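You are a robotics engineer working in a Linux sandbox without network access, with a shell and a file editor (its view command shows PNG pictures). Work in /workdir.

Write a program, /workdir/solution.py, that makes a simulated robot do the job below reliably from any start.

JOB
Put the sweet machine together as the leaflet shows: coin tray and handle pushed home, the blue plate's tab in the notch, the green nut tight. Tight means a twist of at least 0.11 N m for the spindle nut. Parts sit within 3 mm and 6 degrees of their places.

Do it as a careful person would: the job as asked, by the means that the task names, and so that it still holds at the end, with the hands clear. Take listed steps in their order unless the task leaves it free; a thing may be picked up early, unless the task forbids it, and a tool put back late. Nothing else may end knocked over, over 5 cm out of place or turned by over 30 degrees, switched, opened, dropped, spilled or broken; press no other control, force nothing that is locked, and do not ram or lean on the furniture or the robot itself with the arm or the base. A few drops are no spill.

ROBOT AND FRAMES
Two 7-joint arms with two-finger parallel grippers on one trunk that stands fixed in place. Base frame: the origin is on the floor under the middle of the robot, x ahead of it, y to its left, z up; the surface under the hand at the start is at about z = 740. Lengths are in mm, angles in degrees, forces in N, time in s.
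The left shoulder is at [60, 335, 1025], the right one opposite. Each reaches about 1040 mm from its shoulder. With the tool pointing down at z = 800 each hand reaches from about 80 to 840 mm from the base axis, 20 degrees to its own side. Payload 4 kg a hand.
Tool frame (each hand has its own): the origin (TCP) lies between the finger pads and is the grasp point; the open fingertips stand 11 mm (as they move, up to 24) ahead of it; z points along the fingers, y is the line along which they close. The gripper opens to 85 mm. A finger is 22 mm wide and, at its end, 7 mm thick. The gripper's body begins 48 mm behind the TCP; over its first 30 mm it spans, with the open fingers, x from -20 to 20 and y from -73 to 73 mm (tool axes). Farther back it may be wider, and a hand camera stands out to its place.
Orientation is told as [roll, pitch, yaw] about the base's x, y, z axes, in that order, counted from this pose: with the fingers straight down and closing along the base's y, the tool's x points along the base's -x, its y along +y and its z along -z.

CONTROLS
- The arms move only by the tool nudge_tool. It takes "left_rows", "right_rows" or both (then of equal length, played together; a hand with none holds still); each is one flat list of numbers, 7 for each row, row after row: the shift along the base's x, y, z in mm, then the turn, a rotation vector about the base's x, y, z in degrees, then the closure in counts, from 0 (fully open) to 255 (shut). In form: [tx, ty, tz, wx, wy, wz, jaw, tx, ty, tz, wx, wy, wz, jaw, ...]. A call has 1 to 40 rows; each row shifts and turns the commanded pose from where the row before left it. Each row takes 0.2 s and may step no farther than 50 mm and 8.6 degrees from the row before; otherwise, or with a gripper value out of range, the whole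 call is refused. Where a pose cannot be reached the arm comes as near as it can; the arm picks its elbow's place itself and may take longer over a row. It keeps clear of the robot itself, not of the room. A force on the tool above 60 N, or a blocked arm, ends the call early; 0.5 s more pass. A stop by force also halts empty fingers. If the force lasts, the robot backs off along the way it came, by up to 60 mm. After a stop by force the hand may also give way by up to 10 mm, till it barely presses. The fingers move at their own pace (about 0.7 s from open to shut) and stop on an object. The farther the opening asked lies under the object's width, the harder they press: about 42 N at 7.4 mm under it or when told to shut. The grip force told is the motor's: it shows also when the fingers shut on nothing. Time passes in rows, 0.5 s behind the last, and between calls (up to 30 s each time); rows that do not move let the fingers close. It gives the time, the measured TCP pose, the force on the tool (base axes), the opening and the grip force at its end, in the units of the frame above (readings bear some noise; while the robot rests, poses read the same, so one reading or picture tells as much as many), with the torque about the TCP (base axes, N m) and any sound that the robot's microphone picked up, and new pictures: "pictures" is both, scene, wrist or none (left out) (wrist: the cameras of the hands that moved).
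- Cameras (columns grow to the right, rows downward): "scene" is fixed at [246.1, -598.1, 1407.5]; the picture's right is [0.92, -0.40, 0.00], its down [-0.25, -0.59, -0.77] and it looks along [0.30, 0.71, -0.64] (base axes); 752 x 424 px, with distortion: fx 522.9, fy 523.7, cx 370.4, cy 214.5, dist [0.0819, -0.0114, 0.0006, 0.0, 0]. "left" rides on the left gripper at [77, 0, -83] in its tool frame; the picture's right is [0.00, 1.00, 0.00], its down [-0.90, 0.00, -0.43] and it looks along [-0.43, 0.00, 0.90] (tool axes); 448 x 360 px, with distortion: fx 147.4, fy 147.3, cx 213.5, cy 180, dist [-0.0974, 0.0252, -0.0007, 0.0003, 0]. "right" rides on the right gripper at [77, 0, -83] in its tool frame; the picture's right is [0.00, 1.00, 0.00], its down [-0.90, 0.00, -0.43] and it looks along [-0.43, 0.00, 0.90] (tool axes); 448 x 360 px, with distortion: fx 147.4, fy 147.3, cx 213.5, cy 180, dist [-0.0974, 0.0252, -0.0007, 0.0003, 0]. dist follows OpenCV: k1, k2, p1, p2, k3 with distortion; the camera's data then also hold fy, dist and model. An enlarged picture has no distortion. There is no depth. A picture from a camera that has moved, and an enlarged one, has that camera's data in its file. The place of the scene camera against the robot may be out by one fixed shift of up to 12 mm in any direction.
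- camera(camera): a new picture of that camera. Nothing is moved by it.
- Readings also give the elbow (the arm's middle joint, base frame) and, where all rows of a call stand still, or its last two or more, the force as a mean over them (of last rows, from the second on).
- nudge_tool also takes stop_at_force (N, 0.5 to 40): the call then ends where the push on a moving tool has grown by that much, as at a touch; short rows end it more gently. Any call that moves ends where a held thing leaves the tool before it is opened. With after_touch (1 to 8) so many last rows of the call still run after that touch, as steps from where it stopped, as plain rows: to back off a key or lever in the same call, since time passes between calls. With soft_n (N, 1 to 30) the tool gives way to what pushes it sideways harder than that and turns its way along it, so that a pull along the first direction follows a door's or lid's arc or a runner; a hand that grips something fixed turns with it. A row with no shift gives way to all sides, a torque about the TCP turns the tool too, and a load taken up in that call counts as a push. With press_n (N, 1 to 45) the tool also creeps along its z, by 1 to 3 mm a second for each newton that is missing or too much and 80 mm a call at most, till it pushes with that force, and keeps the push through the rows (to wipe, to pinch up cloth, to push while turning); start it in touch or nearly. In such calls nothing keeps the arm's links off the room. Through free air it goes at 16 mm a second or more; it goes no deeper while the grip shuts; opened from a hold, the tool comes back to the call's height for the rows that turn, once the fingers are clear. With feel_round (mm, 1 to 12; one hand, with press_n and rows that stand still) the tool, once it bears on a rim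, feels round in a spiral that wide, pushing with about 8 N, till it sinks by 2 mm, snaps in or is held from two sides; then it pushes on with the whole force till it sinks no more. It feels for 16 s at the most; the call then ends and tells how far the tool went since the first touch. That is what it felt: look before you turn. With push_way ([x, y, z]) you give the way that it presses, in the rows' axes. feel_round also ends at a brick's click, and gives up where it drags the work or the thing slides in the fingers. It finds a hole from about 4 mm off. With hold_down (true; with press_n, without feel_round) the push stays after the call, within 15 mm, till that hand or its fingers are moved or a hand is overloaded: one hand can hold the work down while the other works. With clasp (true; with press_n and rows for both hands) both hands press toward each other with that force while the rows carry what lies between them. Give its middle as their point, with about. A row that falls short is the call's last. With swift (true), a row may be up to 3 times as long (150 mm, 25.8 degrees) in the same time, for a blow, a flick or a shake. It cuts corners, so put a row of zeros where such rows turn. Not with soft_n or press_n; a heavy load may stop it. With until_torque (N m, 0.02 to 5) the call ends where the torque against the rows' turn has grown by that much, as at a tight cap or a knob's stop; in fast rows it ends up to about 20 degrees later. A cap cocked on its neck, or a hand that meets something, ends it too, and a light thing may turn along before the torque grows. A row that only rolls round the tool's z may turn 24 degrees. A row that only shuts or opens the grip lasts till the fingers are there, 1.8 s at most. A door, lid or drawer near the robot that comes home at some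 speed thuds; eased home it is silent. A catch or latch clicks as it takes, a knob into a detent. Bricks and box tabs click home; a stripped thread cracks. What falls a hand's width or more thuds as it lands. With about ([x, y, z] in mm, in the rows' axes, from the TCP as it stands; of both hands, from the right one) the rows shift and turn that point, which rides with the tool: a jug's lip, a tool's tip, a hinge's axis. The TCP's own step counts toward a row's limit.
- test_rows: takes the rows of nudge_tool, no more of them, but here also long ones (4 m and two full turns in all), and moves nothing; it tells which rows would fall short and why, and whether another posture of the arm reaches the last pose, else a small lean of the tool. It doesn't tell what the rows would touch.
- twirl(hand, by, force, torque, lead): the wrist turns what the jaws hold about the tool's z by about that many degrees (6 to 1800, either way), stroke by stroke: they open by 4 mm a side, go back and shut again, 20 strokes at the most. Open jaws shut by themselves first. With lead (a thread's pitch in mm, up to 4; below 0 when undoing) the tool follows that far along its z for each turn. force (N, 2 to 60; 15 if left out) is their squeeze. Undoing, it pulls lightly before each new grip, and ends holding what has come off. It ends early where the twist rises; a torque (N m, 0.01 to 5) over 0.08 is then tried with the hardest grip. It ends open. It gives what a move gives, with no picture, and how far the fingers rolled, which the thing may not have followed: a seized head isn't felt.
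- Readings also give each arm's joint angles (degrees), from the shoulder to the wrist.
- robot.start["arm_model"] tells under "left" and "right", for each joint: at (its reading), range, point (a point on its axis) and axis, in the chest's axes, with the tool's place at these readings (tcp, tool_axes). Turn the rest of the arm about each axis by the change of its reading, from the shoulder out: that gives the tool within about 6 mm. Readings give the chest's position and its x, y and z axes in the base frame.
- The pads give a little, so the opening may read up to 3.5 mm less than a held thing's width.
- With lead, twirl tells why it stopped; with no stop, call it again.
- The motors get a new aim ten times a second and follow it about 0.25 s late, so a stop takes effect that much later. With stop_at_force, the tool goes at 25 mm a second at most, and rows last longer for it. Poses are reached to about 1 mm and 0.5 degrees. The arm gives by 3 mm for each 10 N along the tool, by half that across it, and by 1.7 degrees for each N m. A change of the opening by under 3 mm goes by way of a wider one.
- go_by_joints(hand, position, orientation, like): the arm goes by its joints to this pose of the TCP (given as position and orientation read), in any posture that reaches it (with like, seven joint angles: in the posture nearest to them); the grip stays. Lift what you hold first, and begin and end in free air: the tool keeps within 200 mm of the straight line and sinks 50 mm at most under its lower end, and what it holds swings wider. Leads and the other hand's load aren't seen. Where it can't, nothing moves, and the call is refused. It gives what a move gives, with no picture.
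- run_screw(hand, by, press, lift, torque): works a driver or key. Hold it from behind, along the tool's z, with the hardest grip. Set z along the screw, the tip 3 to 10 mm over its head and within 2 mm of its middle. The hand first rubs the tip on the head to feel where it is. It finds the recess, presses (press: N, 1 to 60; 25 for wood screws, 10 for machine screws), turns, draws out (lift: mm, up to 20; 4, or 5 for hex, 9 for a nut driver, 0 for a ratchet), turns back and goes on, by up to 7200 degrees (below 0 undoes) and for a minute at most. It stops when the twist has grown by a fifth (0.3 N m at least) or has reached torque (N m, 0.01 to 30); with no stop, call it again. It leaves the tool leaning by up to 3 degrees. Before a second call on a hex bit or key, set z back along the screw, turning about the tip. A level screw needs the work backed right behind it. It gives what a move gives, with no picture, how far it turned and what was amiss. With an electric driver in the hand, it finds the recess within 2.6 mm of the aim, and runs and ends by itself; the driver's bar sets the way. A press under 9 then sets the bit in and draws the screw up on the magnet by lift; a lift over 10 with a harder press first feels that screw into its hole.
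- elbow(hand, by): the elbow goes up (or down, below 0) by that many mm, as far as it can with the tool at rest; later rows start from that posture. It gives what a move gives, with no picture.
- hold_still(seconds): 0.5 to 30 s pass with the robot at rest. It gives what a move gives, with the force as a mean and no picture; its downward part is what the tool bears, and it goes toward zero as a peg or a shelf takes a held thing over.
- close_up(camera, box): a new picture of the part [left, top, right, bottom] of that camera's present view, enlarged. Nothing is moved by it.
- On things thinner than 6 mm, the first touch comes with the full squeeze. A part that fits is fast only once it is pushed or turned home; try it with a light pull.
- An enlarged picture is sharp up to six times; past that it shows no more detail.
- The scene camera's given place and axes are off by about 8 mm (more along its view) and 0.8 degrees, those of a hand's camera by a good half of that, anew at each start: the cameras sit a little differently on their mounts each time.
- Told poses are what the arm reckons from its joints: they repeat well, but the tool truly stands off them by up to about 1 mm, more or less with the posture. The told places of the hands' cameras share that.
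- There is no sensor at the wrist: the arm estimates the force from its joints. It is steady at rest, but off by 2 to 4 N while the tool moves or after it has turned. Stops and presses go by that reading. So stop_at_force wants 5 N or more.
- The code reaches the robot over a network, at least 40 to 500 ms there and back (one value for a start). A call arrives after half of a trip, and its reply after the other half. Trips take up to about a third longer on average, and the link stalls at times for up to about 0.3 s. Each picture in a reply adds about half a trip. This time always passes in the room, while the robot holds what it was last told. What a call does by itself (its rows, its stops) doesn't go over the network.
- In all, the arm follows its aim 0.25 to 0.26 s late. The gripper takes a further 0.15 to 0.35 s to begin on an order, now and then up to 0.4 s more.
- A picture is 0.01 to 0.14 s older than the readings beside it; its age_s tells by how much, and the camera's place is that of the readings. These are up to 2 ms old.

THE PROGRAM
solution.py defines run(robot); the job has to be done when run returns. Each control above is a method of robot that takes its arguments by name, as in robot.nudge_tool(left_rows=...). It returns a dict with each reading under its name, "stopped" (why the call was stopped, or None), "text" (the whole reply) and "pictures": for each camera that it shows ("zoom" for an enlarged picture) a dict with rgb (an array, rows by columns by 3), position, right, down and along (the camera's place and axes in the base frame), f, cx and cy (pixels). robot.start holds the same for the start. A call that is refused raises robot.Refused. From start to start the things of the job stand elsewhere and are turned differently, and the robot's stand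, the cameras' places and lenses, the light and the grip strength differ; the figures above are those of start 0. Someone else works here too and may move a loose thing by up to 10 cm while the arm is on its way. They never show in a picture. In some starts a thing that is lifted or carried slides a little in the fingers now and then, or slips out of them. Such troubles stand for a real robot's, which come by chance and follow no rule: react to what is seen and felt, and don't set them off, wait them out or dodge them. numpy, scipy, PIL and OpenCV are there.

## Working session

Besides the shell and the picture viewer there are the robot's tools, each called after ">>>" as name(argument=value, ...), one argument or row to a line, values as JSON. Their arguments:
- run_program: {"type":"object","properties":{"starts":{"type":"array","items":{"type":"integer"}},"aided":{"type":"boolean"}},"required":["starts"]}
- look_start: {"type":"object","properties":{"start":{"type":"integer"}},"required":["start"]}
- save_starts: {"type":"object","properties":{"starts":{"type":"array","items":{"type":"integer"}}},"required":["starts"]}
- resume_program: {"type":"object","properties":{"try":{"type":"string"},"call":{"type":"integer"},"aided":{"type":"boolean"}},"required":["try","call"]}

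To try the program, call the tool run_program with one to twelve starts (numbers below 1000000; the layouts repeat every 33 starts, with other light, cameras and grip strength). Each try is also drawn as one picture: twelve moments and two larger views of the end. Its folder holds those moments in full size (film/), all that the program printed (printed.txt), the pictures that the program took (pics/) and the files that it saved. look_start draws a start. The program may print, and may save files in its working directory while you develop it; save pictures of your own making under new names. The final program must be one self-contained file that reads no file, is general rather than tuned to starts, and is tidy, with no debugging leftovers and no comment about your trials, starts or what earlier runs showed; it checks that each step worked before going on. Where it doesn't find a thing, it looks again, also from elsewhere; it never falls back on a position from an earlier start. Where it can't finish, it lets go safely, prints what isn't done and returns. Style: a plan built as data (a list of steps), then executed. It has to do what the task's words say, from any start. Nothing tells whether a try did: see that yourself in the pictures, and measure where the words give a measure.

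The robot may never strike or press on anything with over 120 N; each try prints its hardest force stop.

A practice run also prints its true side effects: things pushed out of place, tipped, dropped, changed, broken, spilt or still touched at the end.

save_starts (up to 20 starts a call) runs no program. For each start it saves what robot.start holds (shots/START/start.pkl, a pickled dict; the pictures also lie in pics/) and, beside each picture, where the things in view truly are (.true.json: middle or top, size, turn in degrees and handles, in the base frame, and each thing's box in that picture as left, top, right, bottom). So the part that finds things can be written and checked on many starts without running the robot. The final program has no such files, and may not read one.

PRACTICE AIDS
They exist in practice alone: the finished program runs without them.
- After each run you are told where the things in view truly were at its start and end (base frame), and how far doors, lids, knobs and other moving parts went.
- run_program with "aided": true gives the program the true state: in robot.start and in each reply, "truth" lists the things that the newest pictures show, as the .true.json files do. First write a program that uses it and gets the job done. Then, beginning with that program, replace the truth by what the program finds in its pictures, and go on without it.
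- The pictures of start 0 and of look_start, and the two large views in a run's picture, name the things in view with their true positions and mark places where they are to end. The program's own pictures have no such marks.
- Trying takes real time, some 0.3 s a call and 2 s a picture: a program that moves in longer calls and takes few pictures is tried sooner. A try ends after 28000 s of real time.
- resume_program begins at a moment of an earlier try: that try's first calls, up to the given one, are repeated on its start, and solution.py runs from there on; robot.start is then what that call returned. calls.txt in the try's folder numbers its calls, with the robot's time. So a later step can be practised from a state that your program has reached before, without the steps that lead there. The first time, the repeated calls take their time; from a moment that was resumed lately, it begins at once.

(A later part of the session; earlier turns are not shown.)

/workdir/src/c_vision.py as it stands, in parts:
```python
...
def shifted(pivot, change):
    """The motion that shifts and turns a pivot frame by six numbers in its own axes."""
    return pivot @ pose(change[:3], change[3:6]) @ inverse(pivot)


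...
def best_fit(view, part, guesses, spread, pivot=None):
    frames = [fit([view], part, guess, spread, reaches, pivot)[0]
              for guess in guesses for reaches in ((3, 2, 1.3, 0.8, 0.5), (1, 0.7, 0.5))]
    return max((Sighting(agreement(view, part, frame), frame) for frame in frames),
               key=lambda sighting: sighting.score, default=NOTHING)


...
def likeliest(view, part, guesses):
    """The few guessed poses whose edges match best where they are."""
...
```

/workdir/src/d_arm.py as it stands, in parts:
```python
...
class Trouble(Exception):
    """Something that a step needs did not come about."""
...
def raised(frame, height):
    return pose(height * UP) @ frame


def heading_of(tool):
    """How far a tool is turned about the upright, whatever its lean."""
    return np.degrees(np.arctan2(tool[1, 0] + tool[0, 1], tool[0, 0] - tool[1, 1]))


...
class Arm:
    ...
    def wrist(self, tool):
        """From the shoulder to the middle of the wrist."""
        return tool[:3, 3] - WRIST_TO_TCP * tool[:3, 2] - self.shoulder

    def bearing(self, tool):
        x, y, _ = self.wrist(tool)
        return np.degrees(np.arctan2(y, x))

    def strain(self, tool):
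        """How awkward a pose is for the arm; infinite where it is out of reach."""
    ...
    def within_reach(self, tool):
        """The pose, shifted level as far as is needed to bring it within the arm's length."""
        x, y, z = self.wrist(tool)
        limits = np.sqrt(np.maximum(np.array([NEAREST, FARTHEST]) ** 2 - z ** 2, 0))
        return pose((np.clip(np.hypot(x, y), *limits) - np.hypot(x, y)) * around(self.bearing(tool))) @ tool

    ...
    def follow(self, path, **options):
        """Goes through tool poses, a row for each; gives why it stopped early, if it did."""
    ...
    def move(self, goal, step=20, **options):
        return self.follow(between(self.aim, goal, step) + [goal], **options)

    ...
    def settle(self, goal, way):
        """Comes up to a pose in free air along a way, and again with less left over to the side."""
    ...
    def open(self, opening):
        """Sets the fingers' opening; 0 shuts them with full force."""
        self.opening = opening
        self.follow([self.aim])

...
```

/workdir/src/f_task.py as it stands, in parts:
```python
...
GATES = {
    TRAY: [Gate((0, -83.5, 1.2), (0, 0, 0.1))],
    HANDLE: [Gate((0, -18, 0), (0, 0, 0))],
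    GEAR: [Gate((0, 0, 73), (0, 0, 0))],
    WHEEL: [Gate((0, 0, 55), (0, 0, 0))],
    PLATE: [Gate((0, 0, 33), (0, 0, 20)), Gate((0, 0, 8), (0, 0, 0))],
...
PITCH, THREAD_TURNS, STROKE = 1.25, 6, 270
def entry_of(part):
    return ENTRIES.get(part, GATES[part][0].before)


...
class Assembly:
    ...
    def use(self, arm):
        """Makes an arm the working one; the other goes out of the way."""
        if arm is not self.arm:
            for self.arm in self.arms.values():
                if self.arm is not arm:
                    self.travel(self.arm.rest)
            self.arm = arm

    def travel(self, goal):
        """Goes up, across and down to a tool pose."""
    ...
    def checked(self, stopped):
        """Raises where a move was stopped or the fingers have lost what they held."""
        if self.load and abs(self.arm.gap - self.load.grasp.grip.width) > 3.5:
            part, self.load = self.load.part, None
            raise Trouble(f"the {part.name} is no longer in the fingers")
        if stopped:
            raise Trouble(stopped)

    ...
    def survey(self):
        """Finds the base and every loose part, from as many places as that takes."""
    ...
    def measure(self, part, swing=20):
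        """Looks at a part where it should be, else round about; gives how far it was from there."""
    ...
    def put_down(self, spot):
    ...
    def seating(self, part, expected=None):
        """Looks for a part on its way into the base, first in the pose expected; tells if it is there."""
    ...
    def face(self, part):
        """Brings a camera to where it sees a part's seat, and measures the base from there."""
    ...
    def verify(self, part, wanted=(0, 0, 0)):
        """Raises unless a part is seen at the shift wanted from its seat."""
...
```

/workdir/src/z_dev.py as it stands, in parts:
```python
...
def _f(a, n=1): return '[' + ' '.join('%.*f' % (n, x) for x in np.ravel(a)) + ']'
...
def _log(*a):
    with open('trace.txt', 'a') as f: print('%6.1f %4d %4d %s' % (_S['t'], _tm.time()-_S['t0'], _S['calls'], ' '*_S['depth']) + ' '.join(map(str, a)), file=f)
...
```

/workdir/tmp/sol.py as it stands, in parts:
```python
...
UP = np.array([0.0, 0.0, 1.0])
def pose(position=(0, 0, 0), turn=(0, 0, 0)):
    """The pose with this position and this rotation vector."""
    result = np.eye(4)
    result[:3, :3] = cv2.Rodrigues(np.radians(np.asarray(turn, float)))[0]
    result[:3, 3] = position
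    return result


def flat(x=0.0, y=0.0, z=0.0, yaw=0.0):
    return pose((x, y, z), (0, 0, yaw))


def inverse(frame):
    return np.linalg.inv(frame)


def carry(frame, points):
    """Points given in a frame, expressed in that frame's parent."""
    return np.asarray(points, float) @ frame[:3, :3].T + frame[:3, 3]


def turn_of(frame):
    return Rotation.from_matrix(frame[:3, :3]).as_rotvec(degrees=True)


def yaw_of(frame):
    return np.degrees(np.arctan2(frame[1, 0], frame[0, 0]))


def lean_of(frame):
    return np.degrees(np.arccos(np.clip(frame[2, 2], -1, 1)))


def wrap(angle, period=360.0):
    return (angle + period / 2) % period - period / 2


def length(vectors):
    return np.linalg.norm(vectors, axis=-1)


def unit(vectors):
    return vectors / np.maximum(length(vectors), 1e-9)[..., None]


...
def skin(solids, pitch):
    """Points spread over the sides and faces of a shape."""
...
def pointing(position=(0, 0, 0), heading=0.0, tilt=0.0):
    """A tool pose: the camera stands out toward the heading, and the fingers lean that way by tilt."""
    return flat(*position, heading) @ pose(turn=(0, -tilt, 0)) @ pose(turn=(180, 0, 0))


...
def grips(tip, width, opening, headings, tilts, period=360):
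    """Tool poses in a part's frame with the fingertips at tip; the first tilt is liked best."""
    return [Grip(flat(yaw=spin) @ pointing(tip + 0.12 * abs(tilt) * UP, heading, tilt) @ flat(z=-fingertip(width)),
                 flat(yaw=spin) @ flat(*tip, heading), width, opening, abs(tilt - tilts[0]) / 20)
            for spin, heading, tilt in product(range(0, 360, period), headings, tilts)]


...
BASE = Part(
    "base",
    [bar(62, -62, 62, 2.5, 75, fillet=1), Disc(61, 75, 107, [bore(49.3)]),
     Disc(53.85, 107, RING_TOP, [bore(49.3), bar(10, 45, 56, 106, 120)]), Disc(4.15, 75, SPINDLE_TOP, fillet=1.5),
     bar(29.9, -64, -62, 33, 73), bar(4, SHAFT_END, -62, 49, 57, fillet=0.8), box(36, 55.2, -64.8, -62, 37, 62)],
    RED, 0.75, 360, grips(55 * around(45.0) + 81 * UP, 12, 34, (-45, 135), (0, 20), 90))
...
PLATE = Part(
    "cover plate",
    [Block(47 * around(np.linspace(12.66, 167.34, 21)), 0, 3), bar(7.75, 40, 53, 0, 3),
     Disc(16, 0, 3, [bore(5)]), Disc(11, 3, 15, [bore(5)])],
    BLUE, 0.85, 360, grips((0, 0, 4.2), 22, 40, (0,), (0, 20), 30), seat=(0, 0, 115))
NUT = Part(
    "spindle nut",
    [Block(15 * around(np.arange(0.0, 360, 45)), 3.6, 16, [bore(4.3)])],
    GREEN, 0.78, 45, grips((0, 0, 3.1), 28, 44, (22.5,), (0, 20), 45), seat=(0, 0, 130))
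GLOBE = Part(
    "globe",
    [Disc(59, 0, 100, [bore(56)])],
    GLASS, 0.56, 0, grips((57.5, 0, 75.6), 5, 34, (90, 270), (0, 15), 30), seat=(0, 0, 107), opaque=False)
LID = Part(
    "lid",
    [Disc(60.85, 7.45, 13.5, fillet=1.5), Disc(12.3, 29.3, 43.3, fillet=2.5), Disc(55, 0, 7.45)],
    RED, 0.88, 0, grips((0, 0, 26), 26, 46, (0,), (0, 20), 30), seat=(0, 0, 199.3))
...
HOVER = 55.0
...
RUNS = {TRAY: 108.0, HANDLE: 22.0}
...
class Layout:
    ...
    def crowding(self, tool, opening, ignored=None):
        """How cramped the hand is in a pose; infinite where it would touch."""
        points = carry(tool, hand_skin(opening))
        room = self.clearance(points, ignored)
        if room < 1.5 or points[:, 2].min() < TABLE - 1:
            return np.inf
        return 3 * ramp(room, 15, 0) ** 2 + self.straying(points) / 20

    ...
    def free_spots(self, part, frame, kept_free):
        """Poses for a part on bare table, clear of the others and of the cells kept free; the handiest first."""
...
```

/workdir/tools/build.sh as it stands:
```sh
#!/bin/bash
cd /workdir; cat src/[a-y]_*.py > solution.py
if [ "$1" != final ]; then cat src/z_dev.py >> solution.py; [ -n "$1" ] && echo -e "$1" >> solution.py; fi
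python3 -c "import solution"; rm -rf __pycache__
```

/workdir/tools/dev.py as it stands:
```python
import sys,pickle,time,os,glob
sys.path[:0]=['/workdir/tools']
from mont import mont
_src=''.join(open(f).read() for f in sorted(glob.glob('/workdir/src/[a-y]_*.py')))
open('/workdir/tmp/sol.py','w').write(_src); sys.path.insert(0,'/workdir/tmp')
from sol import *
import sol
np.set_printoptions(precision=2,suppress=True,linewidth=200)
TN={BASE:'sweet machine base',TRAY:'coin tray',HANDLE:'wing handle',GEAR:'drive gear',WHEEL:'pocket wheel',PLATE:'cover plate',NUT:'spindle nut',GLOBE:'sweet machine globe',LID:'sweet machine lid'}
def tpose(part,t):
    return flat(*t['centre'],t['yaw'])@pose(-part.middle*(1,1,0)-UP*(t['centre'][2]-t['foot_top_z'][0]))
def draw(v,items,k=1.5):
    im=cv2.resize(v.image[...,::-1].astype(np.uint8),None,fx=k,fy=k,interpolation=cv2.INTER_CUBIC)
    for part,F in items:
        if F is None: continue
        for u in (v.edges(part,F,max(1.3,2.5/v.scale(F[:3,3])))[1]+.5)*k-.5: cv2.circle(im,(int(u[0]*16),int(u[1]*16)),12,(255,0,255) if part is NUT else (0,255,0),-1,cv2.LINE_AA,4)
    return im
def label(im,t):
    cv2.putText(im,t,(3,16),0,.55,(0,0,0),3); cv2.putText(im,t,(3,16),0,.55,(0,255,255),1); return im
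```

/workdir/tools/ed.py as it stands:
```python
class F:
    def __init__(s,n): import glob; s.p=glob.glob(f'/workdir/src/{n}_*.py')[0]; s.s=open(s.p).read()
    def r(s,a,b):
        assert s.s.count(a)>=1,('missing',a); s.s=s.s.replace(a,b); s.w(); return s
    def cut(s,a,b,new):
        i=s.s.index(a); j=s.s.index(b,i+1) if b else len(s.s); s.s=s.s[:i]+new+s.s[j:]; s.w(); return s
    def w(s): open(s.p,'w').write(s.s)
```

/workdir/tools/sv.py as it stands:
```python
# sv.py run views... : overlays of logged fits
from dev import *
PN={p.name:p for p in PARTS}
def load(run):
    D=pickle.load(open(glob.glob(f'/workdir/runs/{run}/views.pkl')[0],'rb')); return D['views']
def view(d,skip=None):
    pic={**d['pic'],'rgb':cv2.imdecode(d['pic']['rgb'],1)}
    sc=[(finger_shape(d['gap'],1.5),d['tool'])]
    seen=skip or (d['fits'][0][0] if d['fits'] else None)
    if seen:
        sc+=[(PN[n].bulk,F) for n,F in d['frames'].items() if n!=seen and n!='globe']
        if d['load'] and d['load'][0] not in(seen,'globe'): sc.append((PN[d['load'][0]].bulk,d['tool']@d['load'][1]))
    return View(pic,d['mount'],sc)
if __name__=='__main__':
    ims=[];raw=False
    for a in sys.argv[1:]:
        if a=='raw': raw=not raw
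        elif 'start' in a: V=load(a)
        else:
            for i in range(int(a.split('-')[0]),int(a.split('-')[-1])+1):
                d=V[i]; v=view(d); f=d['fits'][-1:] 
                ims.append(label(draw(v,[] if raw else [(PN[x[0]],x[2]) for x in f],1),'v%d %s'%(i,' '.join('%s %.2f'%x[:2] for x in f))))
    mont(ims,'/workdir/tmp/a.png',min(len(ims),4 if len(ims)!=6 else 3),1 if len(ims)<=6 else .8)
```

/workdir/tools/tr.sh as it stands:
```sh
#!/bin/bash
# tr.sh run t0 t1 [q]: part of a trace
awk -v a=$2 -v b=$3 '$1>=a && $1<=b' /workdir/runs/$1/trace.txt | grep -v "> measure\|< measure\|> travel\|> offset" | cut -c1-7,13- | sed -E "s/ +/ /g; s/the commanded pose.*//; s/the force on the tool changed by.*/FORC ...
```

View /workdir/runs/026_start7/film.png

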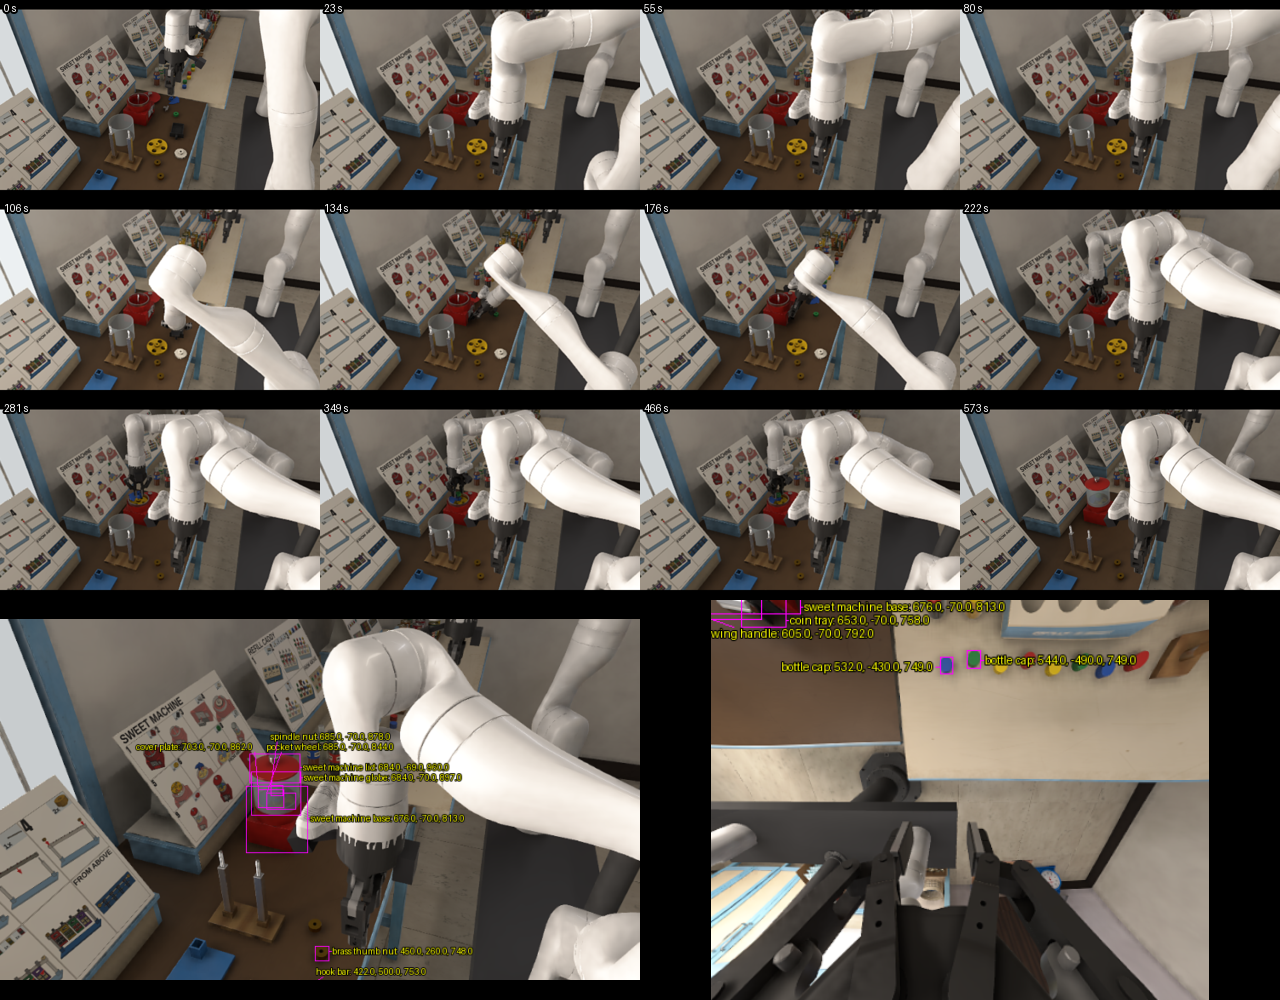

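```bash
cd /workdir && tools/tr.sh 026_start7 309 376 | cut -c1-170; cd tools; python3 -c "
from sv import *
V=load('026_start7'); print(V[-1]['truth']['spindle nut']); print(V[-1]['truth']['sweet machine base'])"; grep MOUNT ../runs/026_start7/trace.txt; ls ../runs/026_start7
```

```text
 309.2 214 . n r 3 [-0.7 -0.6 -20] -> [503.1 -141.8 801.6] [0 0.1 173] e [0.5 -0 -0.3] F [1 1 -0] Tz -0.12 g 43.6 
 311.6 215 . n r 9 [0 0 -35] {saf14} -> [503.2 -141.3 766.4] [-0.1 0.1 173] e [0.6 0.5 -0.5] F [2 2 -1] Tz 0.03 g 43.6 
 313.5 216 . n r 1 [0 0 0] -> [503.3 -141.3 766.7] [-0.1 0.1 173] e [0.7 0.5 -0.2] F [2 2 -0] Tz -0.04 g 27.6 
 313.5 216 > lift
 315.2 217 . n r 5 [0 0 12] -> [503.3 -141.2 778.3] [-0.1 0.2 173] e [0.7 0.6 -0.6] F [1 -0 -1] Tz -0.04 g 27.6 
 315.2 217 > bring
 319.8 219 . n r 19 [159.6 81.8 157.8] -> [663 -59.4 936.6] [-0.2 0.1 157.5] e [0.8 0.5 -0.1] F [1 2 -2] Tz 0 g 27.6 
 319.8 220 FIT v68 base 1.15 [684.3 -69.1 739.4] y-90.2 l0 n3 TRUE d[0.3 0.9] y-90 l0 z740
 319.8 221 FIT v69 spindle nut 0.23 [663.6 -59.5 909.7] y2.6 l2.1 n1 TRUE d[0.6 -0.5] y-90 l0 z917
 319.8 221 FIT v69 spindle nut 1.06 [660.7 -57.1 915.4] y-0 l1.2 n18 TRUE d[-2.3 1.9] y-90 l0 z917
 319.8 221 HELD spindle nut [-3.05 -1.18 -5.75] [-0 -1.2 0]
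 322.7 222 . n r 3 [24 -11.3 -15.5] -> [686.7 -71.1 921.2] [0 1.2 157.4] e [0.5 0.1 -0.1] F [0 0 -1] Tz -0.1 g 27.6 
 324.2 223 . n r 4 [0 0 -12] -> [686.8 -71 909.4] [0 1.2 157.4] e [0.6 0.2 0.1] F [1 -0 -1] Tz 0.1 g 27.6 
 324.2 223 > pass_gate ((0,0,18),(0,0,7.50))
 325.2 224 . n r 2 [0 0 0] -> [686.6 -70.9 908.9] [0.1 1.2 157.4] e [0.4 0.3 -0.4] F [1 -0 -1] Tz 0.04 g 27.6 
 325.2 225 FIT v70 spindle nut 1.04 [685.8 -69.2 888.2] y-0 l0.2 n1 TRUE d[-1.2 0.8] y-90 l1 z889
 325.2 225 HELD spindle nut [-1.84 -1.24 -6.25] [-0 -1 -0.1]
 327.1 226 . n r 5 [-1.1 0.4 -0.5] -> [685.5 -70.2 908.2] [0.1 1.2 157.4] e [0.3 0.6 -0.5] F [0 0 -1] Tz -0.11 g 27.6 
 328.7 227 . n r 5 [-0.3 -0.6 0.5] -> [685.3 -71.4 908.9] [0.1 1.2 157.4] e [0.1 -0.6 0.2] F [2 0 0] Tz -0.02 g 27.6 
 330.3 228 . n r 5 [-0.1 0.6 -0.2] -> [685.1 -70.5 908.6] [0.1 1.2 157.4] e [-0.1 0.3 -0.1] F [2 1 -3] Tz -0.08 g 27.6 
 332.7 229 . n r 5 [0.1 -0.3 -6.4] -> [685.3 -70.8 903.8] [0 1.2 157.4] e [0.1 0 1.6] F [1 1 -1] Tz 0.03 g 27.6 
 334 230 . n r 3 [0 0 -5.5] {saf12} -> [684.7 -70.9 897.4] [0.1 1 157.5] e [-0.5 -0.1 0.7] F [-2 -1 0] Tz 0.04 g 27.6 
 334 230 < pass_gate True
 334 230 > let_go
 336 231 . n r 1 [0 0 0] -> [685.6 -70.5 897.3] [0.1 1.1 157] e [0.4 0.3 0.6] F [-0 -1 -1] Tz 0.11 g 44.4 
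 338 232 . n r 7 [0 0 55] -> [684.9 -70.7 951.7] [0.1 1.1 157] e [-0.3 0.1 -0] F [-1 -1 -1] Tz -0.09 g 44.4 
 338 232 > verify spindle nut (0,0,7.50)
 338 232 > face spindle nut
 338 233 FIT v71 base 1.17 [684.5 -69.5 739.3] y-90.1 l0.1 n3 TRUE d[-0.5 0.6] y-90 l0 z740
 338 233 > seating spindle nut [684.5 -69.5 877.5] y0.2 l0.0
 338 234 FIT v72 spindle nut 1.13 [684.5 -69.5 877.9] y-0.7 l0.3 n1 TRUE d[-0.5 0.5] y-90 l0 z878
 338 234 < seating True
 338 234 VERIFY spindle nut [0 -0 0.4] [0.2 0.3 89.5]
 338 234 > tighten
 345.3 236 . n r 27 [-0.7 1.4 -16.9] -> [684.8 -68.4 934.9] [0.1 0 -23.3] e [0.3 1.1 0.1] F [-4 -2 0] Tz 0.05 g 44.4 
 345.3 237 FIT v73 base 1.02 [685.2 -69.4 739.3] y-90.3 l0 n3 TRUE d[0.2 0.6] y-90 l0 z740
 345.3 237 > seating spindle nut [685.2 -69.5 877.8] y-0.8 l0.4
 345.3 238 FIT v74 spindle nut 1.13 [685.2 -69.5 877.2] y-0.3 l0.5 n1 TRUE d[0.2 0.5] y-90 l0 z878
 345.3 238 < seating True
 348.7 239 . n r 8 [0.7 0 -30.7] {saf14} -> [686 -68.6 904.4] [0.1 0 -22.8] e [0.8 0.8 0.2] F [-0 -2 -0] Tz 0.01 g 44.4 
 350.4 240 . n r 5 [0 0 0] -> [685.9 -68.2 904.5] [0.1 0 -22.8] e [0.7 1.2 0.3] F [0 -3 -0] Tz -0.09 g 44.4 
 352 241 . n r 5 [-0.7 -1.2 -0.3] -> [685.1 -69.6 904.2] [0.1 0 -22.8] e [-0.1 -0.2 0] F [-0 -1 -0] Tz 0.17 g 44.4 
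 353.9 242 . n r 1 [0 0 0] -> [685 -70.6 904.8] [-0.1 0 -22.8] e [-0.1 -1 0.6] F [-2 -3 0] Tz 0 g 27.6 
 359.3 243 . n r 19 [0.1 0.2 -2.5] {'until_torque': 0.35} -> [685 -70.7 903.9] [0.1 0.1 67.5] e [-0.2 -1.3 2.2] F [-0 -2 4] Tz -0.21 g 27.6 
 360.9 244 . n r 1 [0 0 0] -> [685 -70.7 903.9] [0.1 0 67.5] e [-0.2 -1.3 2.2] F [2 0 -0] Tz -0.2 g 39.6 
 366.2 245 . n r 14 [0 0 0] -> [685.2 -69.3 900.6] [0.1 -0.2 -22.6] e [0 0.1 -1.1] F [1 1 1] Tz -0.02 g 39.6 
 368.2 246 . n r 6 [0 0 1.5] -> [685.1 -69.6 902.1] [0 -0.1 -22.9] e [-0.1 -0.2 -1.1] F [0 1 1] Tz 0.04 g 39.6 
 369.6 247 . n r 1 [0 0 0] -> [684.4 -70.5 902.3] [-0.2 -0.1 -23] e [-0.7 -0.9 0.2] F [-1 -2 2] Tz -0.1 g 27.6 
 375.9 248 . n r 19 [0.1 0.2 0.2] {'until_torque': 0.35} -> [684.9 -70.6 901.7] [-0.3 0.2 67.4] e [-0.3 -1.2 -0.6] F [-3 -3 -1] Tz 0.21 g 27.6 
{'name': 'spindle nut', 'centre': [685.0, -70.0, 878.0], 'size': [30.0, 30.0, 16.0], 'yaw': -78.0, 'tilt': 0, 'foot_top_z': [870.0, 886.0]}
{'name': 'sweet machine base', 'centre': [676.0, -70.0, 813.0], 'size': [124.0, 142.0, 145.0], 'yaw': -90.0, 'tilt': 0, 'foot_top_z': [740.0, 885.0]}
  50.6   37   38    MOUNT [1.22 -0.39 0.33 -0.00 0.00 0.06 0.48 -0.87 -5.40 -0.17 -0.00 -0.02]
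  74.7   50   58    MOUNT [2.94 -6.20 0.06 0.00 -0.00 0.08 7.12 -1.63 -9.59 -0.14 -0.07 -0.13]
calls.txt
film
film.png
pics
printed.txt
solution.py
trace.txt
views.pkl
```

```bash
cd /workdir && sed -n '304,310p' runs/026_start9/calls.txt | cut -c1-150; cat > solution.py <<'EOF'
import numpy as np
def run(robot):
    def go(steps, d):
        out=[]
        for i in range(steps):
            r=robot.nudge_tool(left_rows=[0,0,0,0,0,d,255])
            out.append('%.1f:%.2f'%(r['left_orientation'][2], r['left_ft_torque'][2])+(' SOUND '+str(r.get('sound')) if r.get('sound') else ''))
        print(d,' '.join(out))
    go(24,-0.4)
    go(26,0.4)
    go(40,-0.5)
EOF
```

```text
304 518.0 s nudge_tool
305 519.6 s nudge_tool
306 521.1 s nudge_tool
307 522.4 s nudge_tool
308 523.6 s nudge_tool
309 525.1 s nudge_tool
310 525.2 s close_up
```

>>> resume_program(
  try="026_start9",
  call=306,
)

```text
start 9: the program ran to its end; ended at 599 s after 90 calls; force stops 0; side effects: sweets nut is still touched; picture: runs/027_start9/film.png
truly, at the start (base frame, mm): sweet machine base middle [621.0, 95.0, 813.0], turned -94.0 degrees; coin tray middle [478.0, 26.0, 753.0], turned -23.0 degrees; wing handle middle [468.0, 127.0, 748.0], turned 56.0 degrees; drive gear middle [344.0, 298.0, 749.0], turned 46.0 degrees; pocket wheel middle [493.0, 251.0, 751.0], turned -55.0 degrees; cover plate middle [496.0, -97.0, 747.0], turned 92.0 degrees; sweet machine globe middle [665.0, 243.0, 790.0], turned 88.0 degrees; sweet machine lid middle [648.0, -80.0, 761.0], turned -139.0 degrees; spindle nut middle [377.0, 51.0, 748.0], turned 79.0 degrees; square post middle [540.0, 380.0, 841.0], turned -90.0 degrees; square post middle [620.0, 380.0, 841.0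], turned -90.0 degrees; brass thumb nut middle [435.0, 350.0, 748.0], turned 90.0 degrees; brass thumb nut middle [400.0, 410.0, 748.0], turned 90.0 degrees; post block middle [580.0, 380.0, 754.0], turned -90.0 degrees; peg hook middle [467.0, 551.0, 769.0], turned -90.0 degrees; small soy sauce bottle middle [585.0, -260.0, 801.0], turned 3.0 degrees
truly, at the end (base frame, mm): sweet machine base middle [621.0, 95.0, 813.0], turned -95.0 degrees; coin tray middle [598.0, 98.0, 758.0], turned -95.0 degrees; wing handle middle [550.0, 101.0, 792.0], turned -95.0 degrees; drive gear middle [629.0, 94.0, 824.0], turned 35.0 degrees; pocket wheel middle [630.0, 94.0, 844.0], turned -95.0 degrees; cover plate middle [648.0, 92.0, 862.0], turned -98.0 degrees; sweet machine globe middle [665.0, 243.0, 790.0], turned 88.0 degrees; sweet machine lid middle [648.0, -80.0, 761.0], turned -139.0 degrees; spindle nut middle [630.0, 94.0, 878.0], turned 85.0 degrees; sweet machine leaflet middle [849.0, 74.0, 953.0], turned -89.0 degrees; square post middle [620.0, 380.0, 841.0], turned -90.0 degrees; square post middle [540.0, 380.0, 841.0], turned -90.0 degrees; post block middle [580.0, 380.0, 754.0], turned -90.0 degrees; brass thumb nut middle [435.0, 350.0, 748.0], turned 90.0 degrees; small fish sauce bottle middle [660.0, -260.0, 801.0], turned 10.0 degrees; small soy sauce bottle middle [585.0, -260.0, 801.0], turned 3.0 degrees
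-0.4 -71.8:0.02 -72.0:0.09 -72.4:0.34 -72.5:0.32 -72.8:0.44 -72.9:0.45 -73.4:0.57 -73.8:0.63 -74.0:0.67 -74.3:0.69 -74.6:0.78 -75.1:0.90 -75.2:0.95 -75.8:0.86 -76.4:0.97 -76.5:0.87 -77.3:0.83 -77.5:0.65 -77.9:0.93 -78.7:0.73 -79.0:0.77 -79.0:0.73 -79.8:0.81 -80.1:0.74
0.4 -80.1:0.60 -80.0:0.36 -79.8:0.12 -79.8:0.12 -79.3:0.03 -78.8:0.18 -78.8:0.12 -78.2:0.04 -77.5:0.07 -77.2:0.17 -76.9:0.30 -76.4:0.17 -76.0:0.13 -75.6:0.06 -75.3:0.01 -74.8:-0.08 -74.8:-0.04 -74.4:-0.22 -74.1:-0.28 -73.8:-0.39 -73.4:-0.41 -73.0:-0.43 -72.7:-0.42 -71.9:-0.28 -71.9:-0.23 -71.0:-0.29
-0.5 -71.3:0.03 -71.5:0.13 -72.2:0.15 -72.3:0.20 -73.0:0.25 -73.5:0.40 -73.7:0.62 -73.8:0.64 -74.2:0.75 -74.5:0.69 -74.9:0.82 -75.5:0.99 -76.0:1.04 -76.6:0.54 -76.7:0.70 -77.4:0.74 -78.0:0.80 -78.6:0.67 -78.8:0.53 -79.7:0.52 -79.9:0.61 -80.7:0.58 -81.1:0.55 -81.5:0.64 -82.1:0.52 -82.7:0.48 -83.1:0.60 -83.6:0.57 -84.4:0.58 -84.9:0.54 -85.4:0.53 -85.9:0.61 -86.5:0.66 -87.0:0.71 -87.1:0.67 -87.7:0.58 -88.5:0.66 -89.1:0.52 -89.2:0.53 -89.8:0.53
```

```bash
cd /workdir/tools && cat > /tmp/e.py <<'EOF'
from ed import F
f=F('f')
f.cut('    def checked(self','    # ------------------------------------------------------------ looking','''    def checked(self, stopped):
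        """Raises where a move was stopped or the fingers no longer hold their part as they should."""
        if self.load and abs(self.arm.gap - self.load.grasp.grip.width) > 3.5:
            raise Trouble(f"the {self.load.part.name} is not firm in the fingers")
        if stopped:
            raise Trouble(stopped)

''')
f.r('''            guesses = [shifted(pivot, (x, 0, z, 0, pitch, 0)) @ before
                       for x, z, pitch in product((-4, 0, 4), (0, -4), (-7, 0, 7))]
            found = best_fit(view, part, guesses, spread, pivot)
''','''            guesses = [shifted(pivot, (x, 0, z, 0, pitch, 0)) @ before
                       for x, z, pitch in product(np.arange(-12, 13, 1.5), (-6, 0, 6), range(-15, 16, 5))]
            found = best_fit(view, part, [before] + likeliest(view, part, guesses), spread, pivot)
''')
f.cut('    def verify(self','Step = namedtuple','''    def verify(self, part, wanted=(0, 0, 0)):
        """Raises unless a part is seen to have come all the way to the shift wanted from its seat."""
        self.face(part)
        seat = self.seat(part) @ pose(wanted)
        expected = seat if part in RUNS else seat @ flat(yaw=yaw_of(inverse(seat) @ self.frames[part]))
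        if not self.seating(part, expected):
            raise Trouble(f"the {part.name} is not to be seen in its place")
        relative = inverse(seat) @ self.frames[part]
        short = np.max((carry(relative, part.skin) - part.skin) @ unit(np.array(GATES[part][0].before)))
        angle = length(turn_of(relative)) if part.period == 360 else lean_of(relative)
        _log('VERIFY', part.name, _f(relative[:3, 3]), _f(turn_of(relative)), '%.1f' % short)
        if short > 2.8 or angle > 5.5:
            raise Trouble(f"the {part.name} sits {short:.1f} mm and {angle:.0f} degrees off")

    def tighten(self):
        """Screws the nut down, stroke by stroke, till it stops and bears the twist."""
        def over_nut(arm):
            nut = flat(*self.frames[BASE][:2, 3], self.frames[NUT][2, 3], yaw_of(self.frames[NUT]))
            return min((nut @ grip.tool for grip in NUT.grips if not grip.cost),
                       key=lambda tool: abs(wrap(heading_of(tool) - arm.bearing(tool) - STROKE / 2)))

        def sunk(angle):
            return PITCH * min((self.screwed + angle) / 360, THREAD_TURNS)

        self.use(min(self.arms.values(), key=lambda arm: length(arm.wrist(over_nut(arm))) - 10 * (arm is self.arm)))
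        arm, grip = self.arm, NUT.grips[0]
        arm.opening = grip.opening
        self.travel(raised(over_nut(arm), 30))
        self.measure(BASE)
        if not self.seating(NUT, self.frames[NUT]):
            raise Trouble("the nut is not on the spindle")
        self.checked(arm.move(over_nut(arm), 5, stop_at_force=14))
        top, tight = raised(over_nut(arm), sunk(0)), False
        for _ in range(360 * (THREAD_TURNS + 2) // STROKE):
            arm.settle(raised(top, -sunk(0)), -UP)
            arm.open(0)
            if abs(arm.gap - grip.width) > 3.5:
                break
            angles = [0.0]
            while angles[-1] < STROKE:
                free = self.screwed + angles[-1] < 360 * THREAD_TURNS - 90
                angles.append(min(STROKE, angles[-1] + (15 if free else 2)))
            press = 0 if self.screwed else 1.5
            stopped = arm.follow([raised(top, -sunk(angle) - press) @ flat(yaw=angle) for angle in angles], until_torque=0.35)
            tight = stopped and self.wring()
            angle = wrap(heading_of(top) - heading_of(arm.aim) - STROKE / 2) + STROKE / 2
            self.screwed += angle
            if tight:
                break
            arm.open(grip.opening)
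            top = top @ flat(yaw=wrap(angle, NUT.period))
            self.checked(arm.follow([arm.aim @ flat(yaw=back) for back in np.linspace(0, wrap(angle, NUT.period) - angle, 14)]))
        self.draw_back(grip.opening)
        if not tight:
            raise Trouble("the nut does not come tight")
        self.verify(NUT)
        self.verify(PLATE)

    def wring(self):
        """Turns the gripped nut on in tiny steps; tells if its twist stays well over what counts as tight."""
        twists = []
        for _ in range(14):
            self.arm.follow([self.arm.aim @ flat(yaw=0.4)])
            twists.append(self.arm.twist)
            if sum(twists[-3:]) / 3 > TIGHT + TWIST_DOUBT:
                return True
        return False

    def stand_back(self):
        for self.arm in (self.arm, *self.arms.values()):
            self.travel(self.arm.rest)

    # ------------------------------------------------------------ mishaps

    def free_hand(self):
        """Puts down what the working hand holds, and draws the fingers clear."""
        arm, load = self.arm, self.load
        if load and load.part not in self.frames and arm.gap > EMPTY_GAP:
            self.load = load._replace(grasp=load.grasp._replace(grip=load.grasp.grip._replace(width=arm.gap)))
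            for spot in self.layout.free_spots(load.part, arm.tool @ load.held, self.kept_free):
                tool = spot @ inverse(load.held)
                if arm.strain(tool) + self.layout.crowding(tool, load.grasp.grip.opening) < 3:
                    return self.put_down(spot)
        self.load = None
        self.draw_back(load.grasp.grip.opening if load else arm.opening)

    def recover(self):
        """Frees the hand after a mishap and looks the machine and the table over afresh."""
        self.free_hand()
        if self.doubtful:
            part = self.doubtful
            self.fitted = [other for other in self.fitted if other is not part]
            self.frames.pop(part, None)
            self.face(part, anew=True)
            if self.seating(part):
                self.fitted.append(part)
        self.survey()


''')
f.r('''        arm.open(load.grasp.grip.opening)
        self.checked(arm.follow([arm.within_reach(raised(arm.aim, height)) for height in (3, 8, 16, 28, 42, HOVER, HOVER)]))
''','''        self.draw_back(load.grasp.grip.opening)

    def draw_back(self, opening):
        arm = self.arm
        arm.open(opening)
        self.checked(arm.follow([arm.within_reach(raised(arm.aim, height)) for height in (3, 8, 16, 28, 42, HOVER, HOVER)]))
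''')
f.cut('    def face(self','    def verify(self','''    def face(self, part, anew=False):
        """Has a camera look at a part's seat, from a new place if need be, and measures the base from there."""
        def station(arm):
            if part in RUNS:
                return self.frames[BASE] @ pointing((0, -170, 105), 90, 30)
            over = self.seat(part)[:3, 3] + (part.skin[:, 2].max() + entry_of(part)[2] + 35) * UP
            return arm.within_reach(pointing(over, arm.bearing(pointing(over)), 10))

        if anew or part in RUNS:
            self.use(min(self.arms.values(), key=lambda arm: arm.strain(station(arm)) + 2 * (arm is not self.arm)))
            self.arm.opening = 85
            self.travel(station(self.arm))
        if part not in (GLOBE, LID):
            self.measure(BASE)

''')
f.r('''        if part in self.fitted:
            self.fitted.remove(part)
            del self.frames[part]
        else:''','''        self.doubtful = part
        if part in self.fitted:
            self.fitted.remove(part)
            del self.frames[part]
        else:''')
f.r('''        self.verify(part, GATES[part][-1].after)
''','''        self.verify(part, GATES[part][-1].after)
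        self.doubtful = None
''')
f.r("self.arm, self.load = None, None","self.arm, self.load, self.doubtful, self.screwed = None, None, None, 0.0")
f.r('''PITCH, THREAD_TURNS, STROKE = 1.25, 6, 270
''','''PITCH, THREAD_TURNS, STROKE = 1.25, 6, 270
TIGHT, TWIST_DOUBT = 0.11, 0.3
EMPTY_GAP = 1.5
''')
f.r("ATTEMPTS = 2","ATTEMPTS = 3")
F('z').r("'g', r[h+'_finger_gap'], 'q'","'g', r[h+'_finger_gap'], '%.0f' % r[h+'_gripper_force'], 'q'")
EOF
PYTHONPATH=. python3 /tmp/e.py && ./build.sh && cat > sum.sh <<'EOF'
#!/bin/bash
# sum.sh RUNNO [pattern]: key lines of all traces of a run
for r in /workdir/runs/$1*; do echo "== $(basename $r)"; grep -E "${2:-TROUBLE|TEST|sound|REFUSED|Error|> drag|> shift_aside}" $r/trace.txt | cut -c1-7,13- | sed -E 's/ +/ /g; s/ q \[[^]]*\]//; s/\.0([] ])/\1/g' | cut -c1-${3:-200}; done
EOF
chmod +x sum.sh
```

```text
(no output)
```

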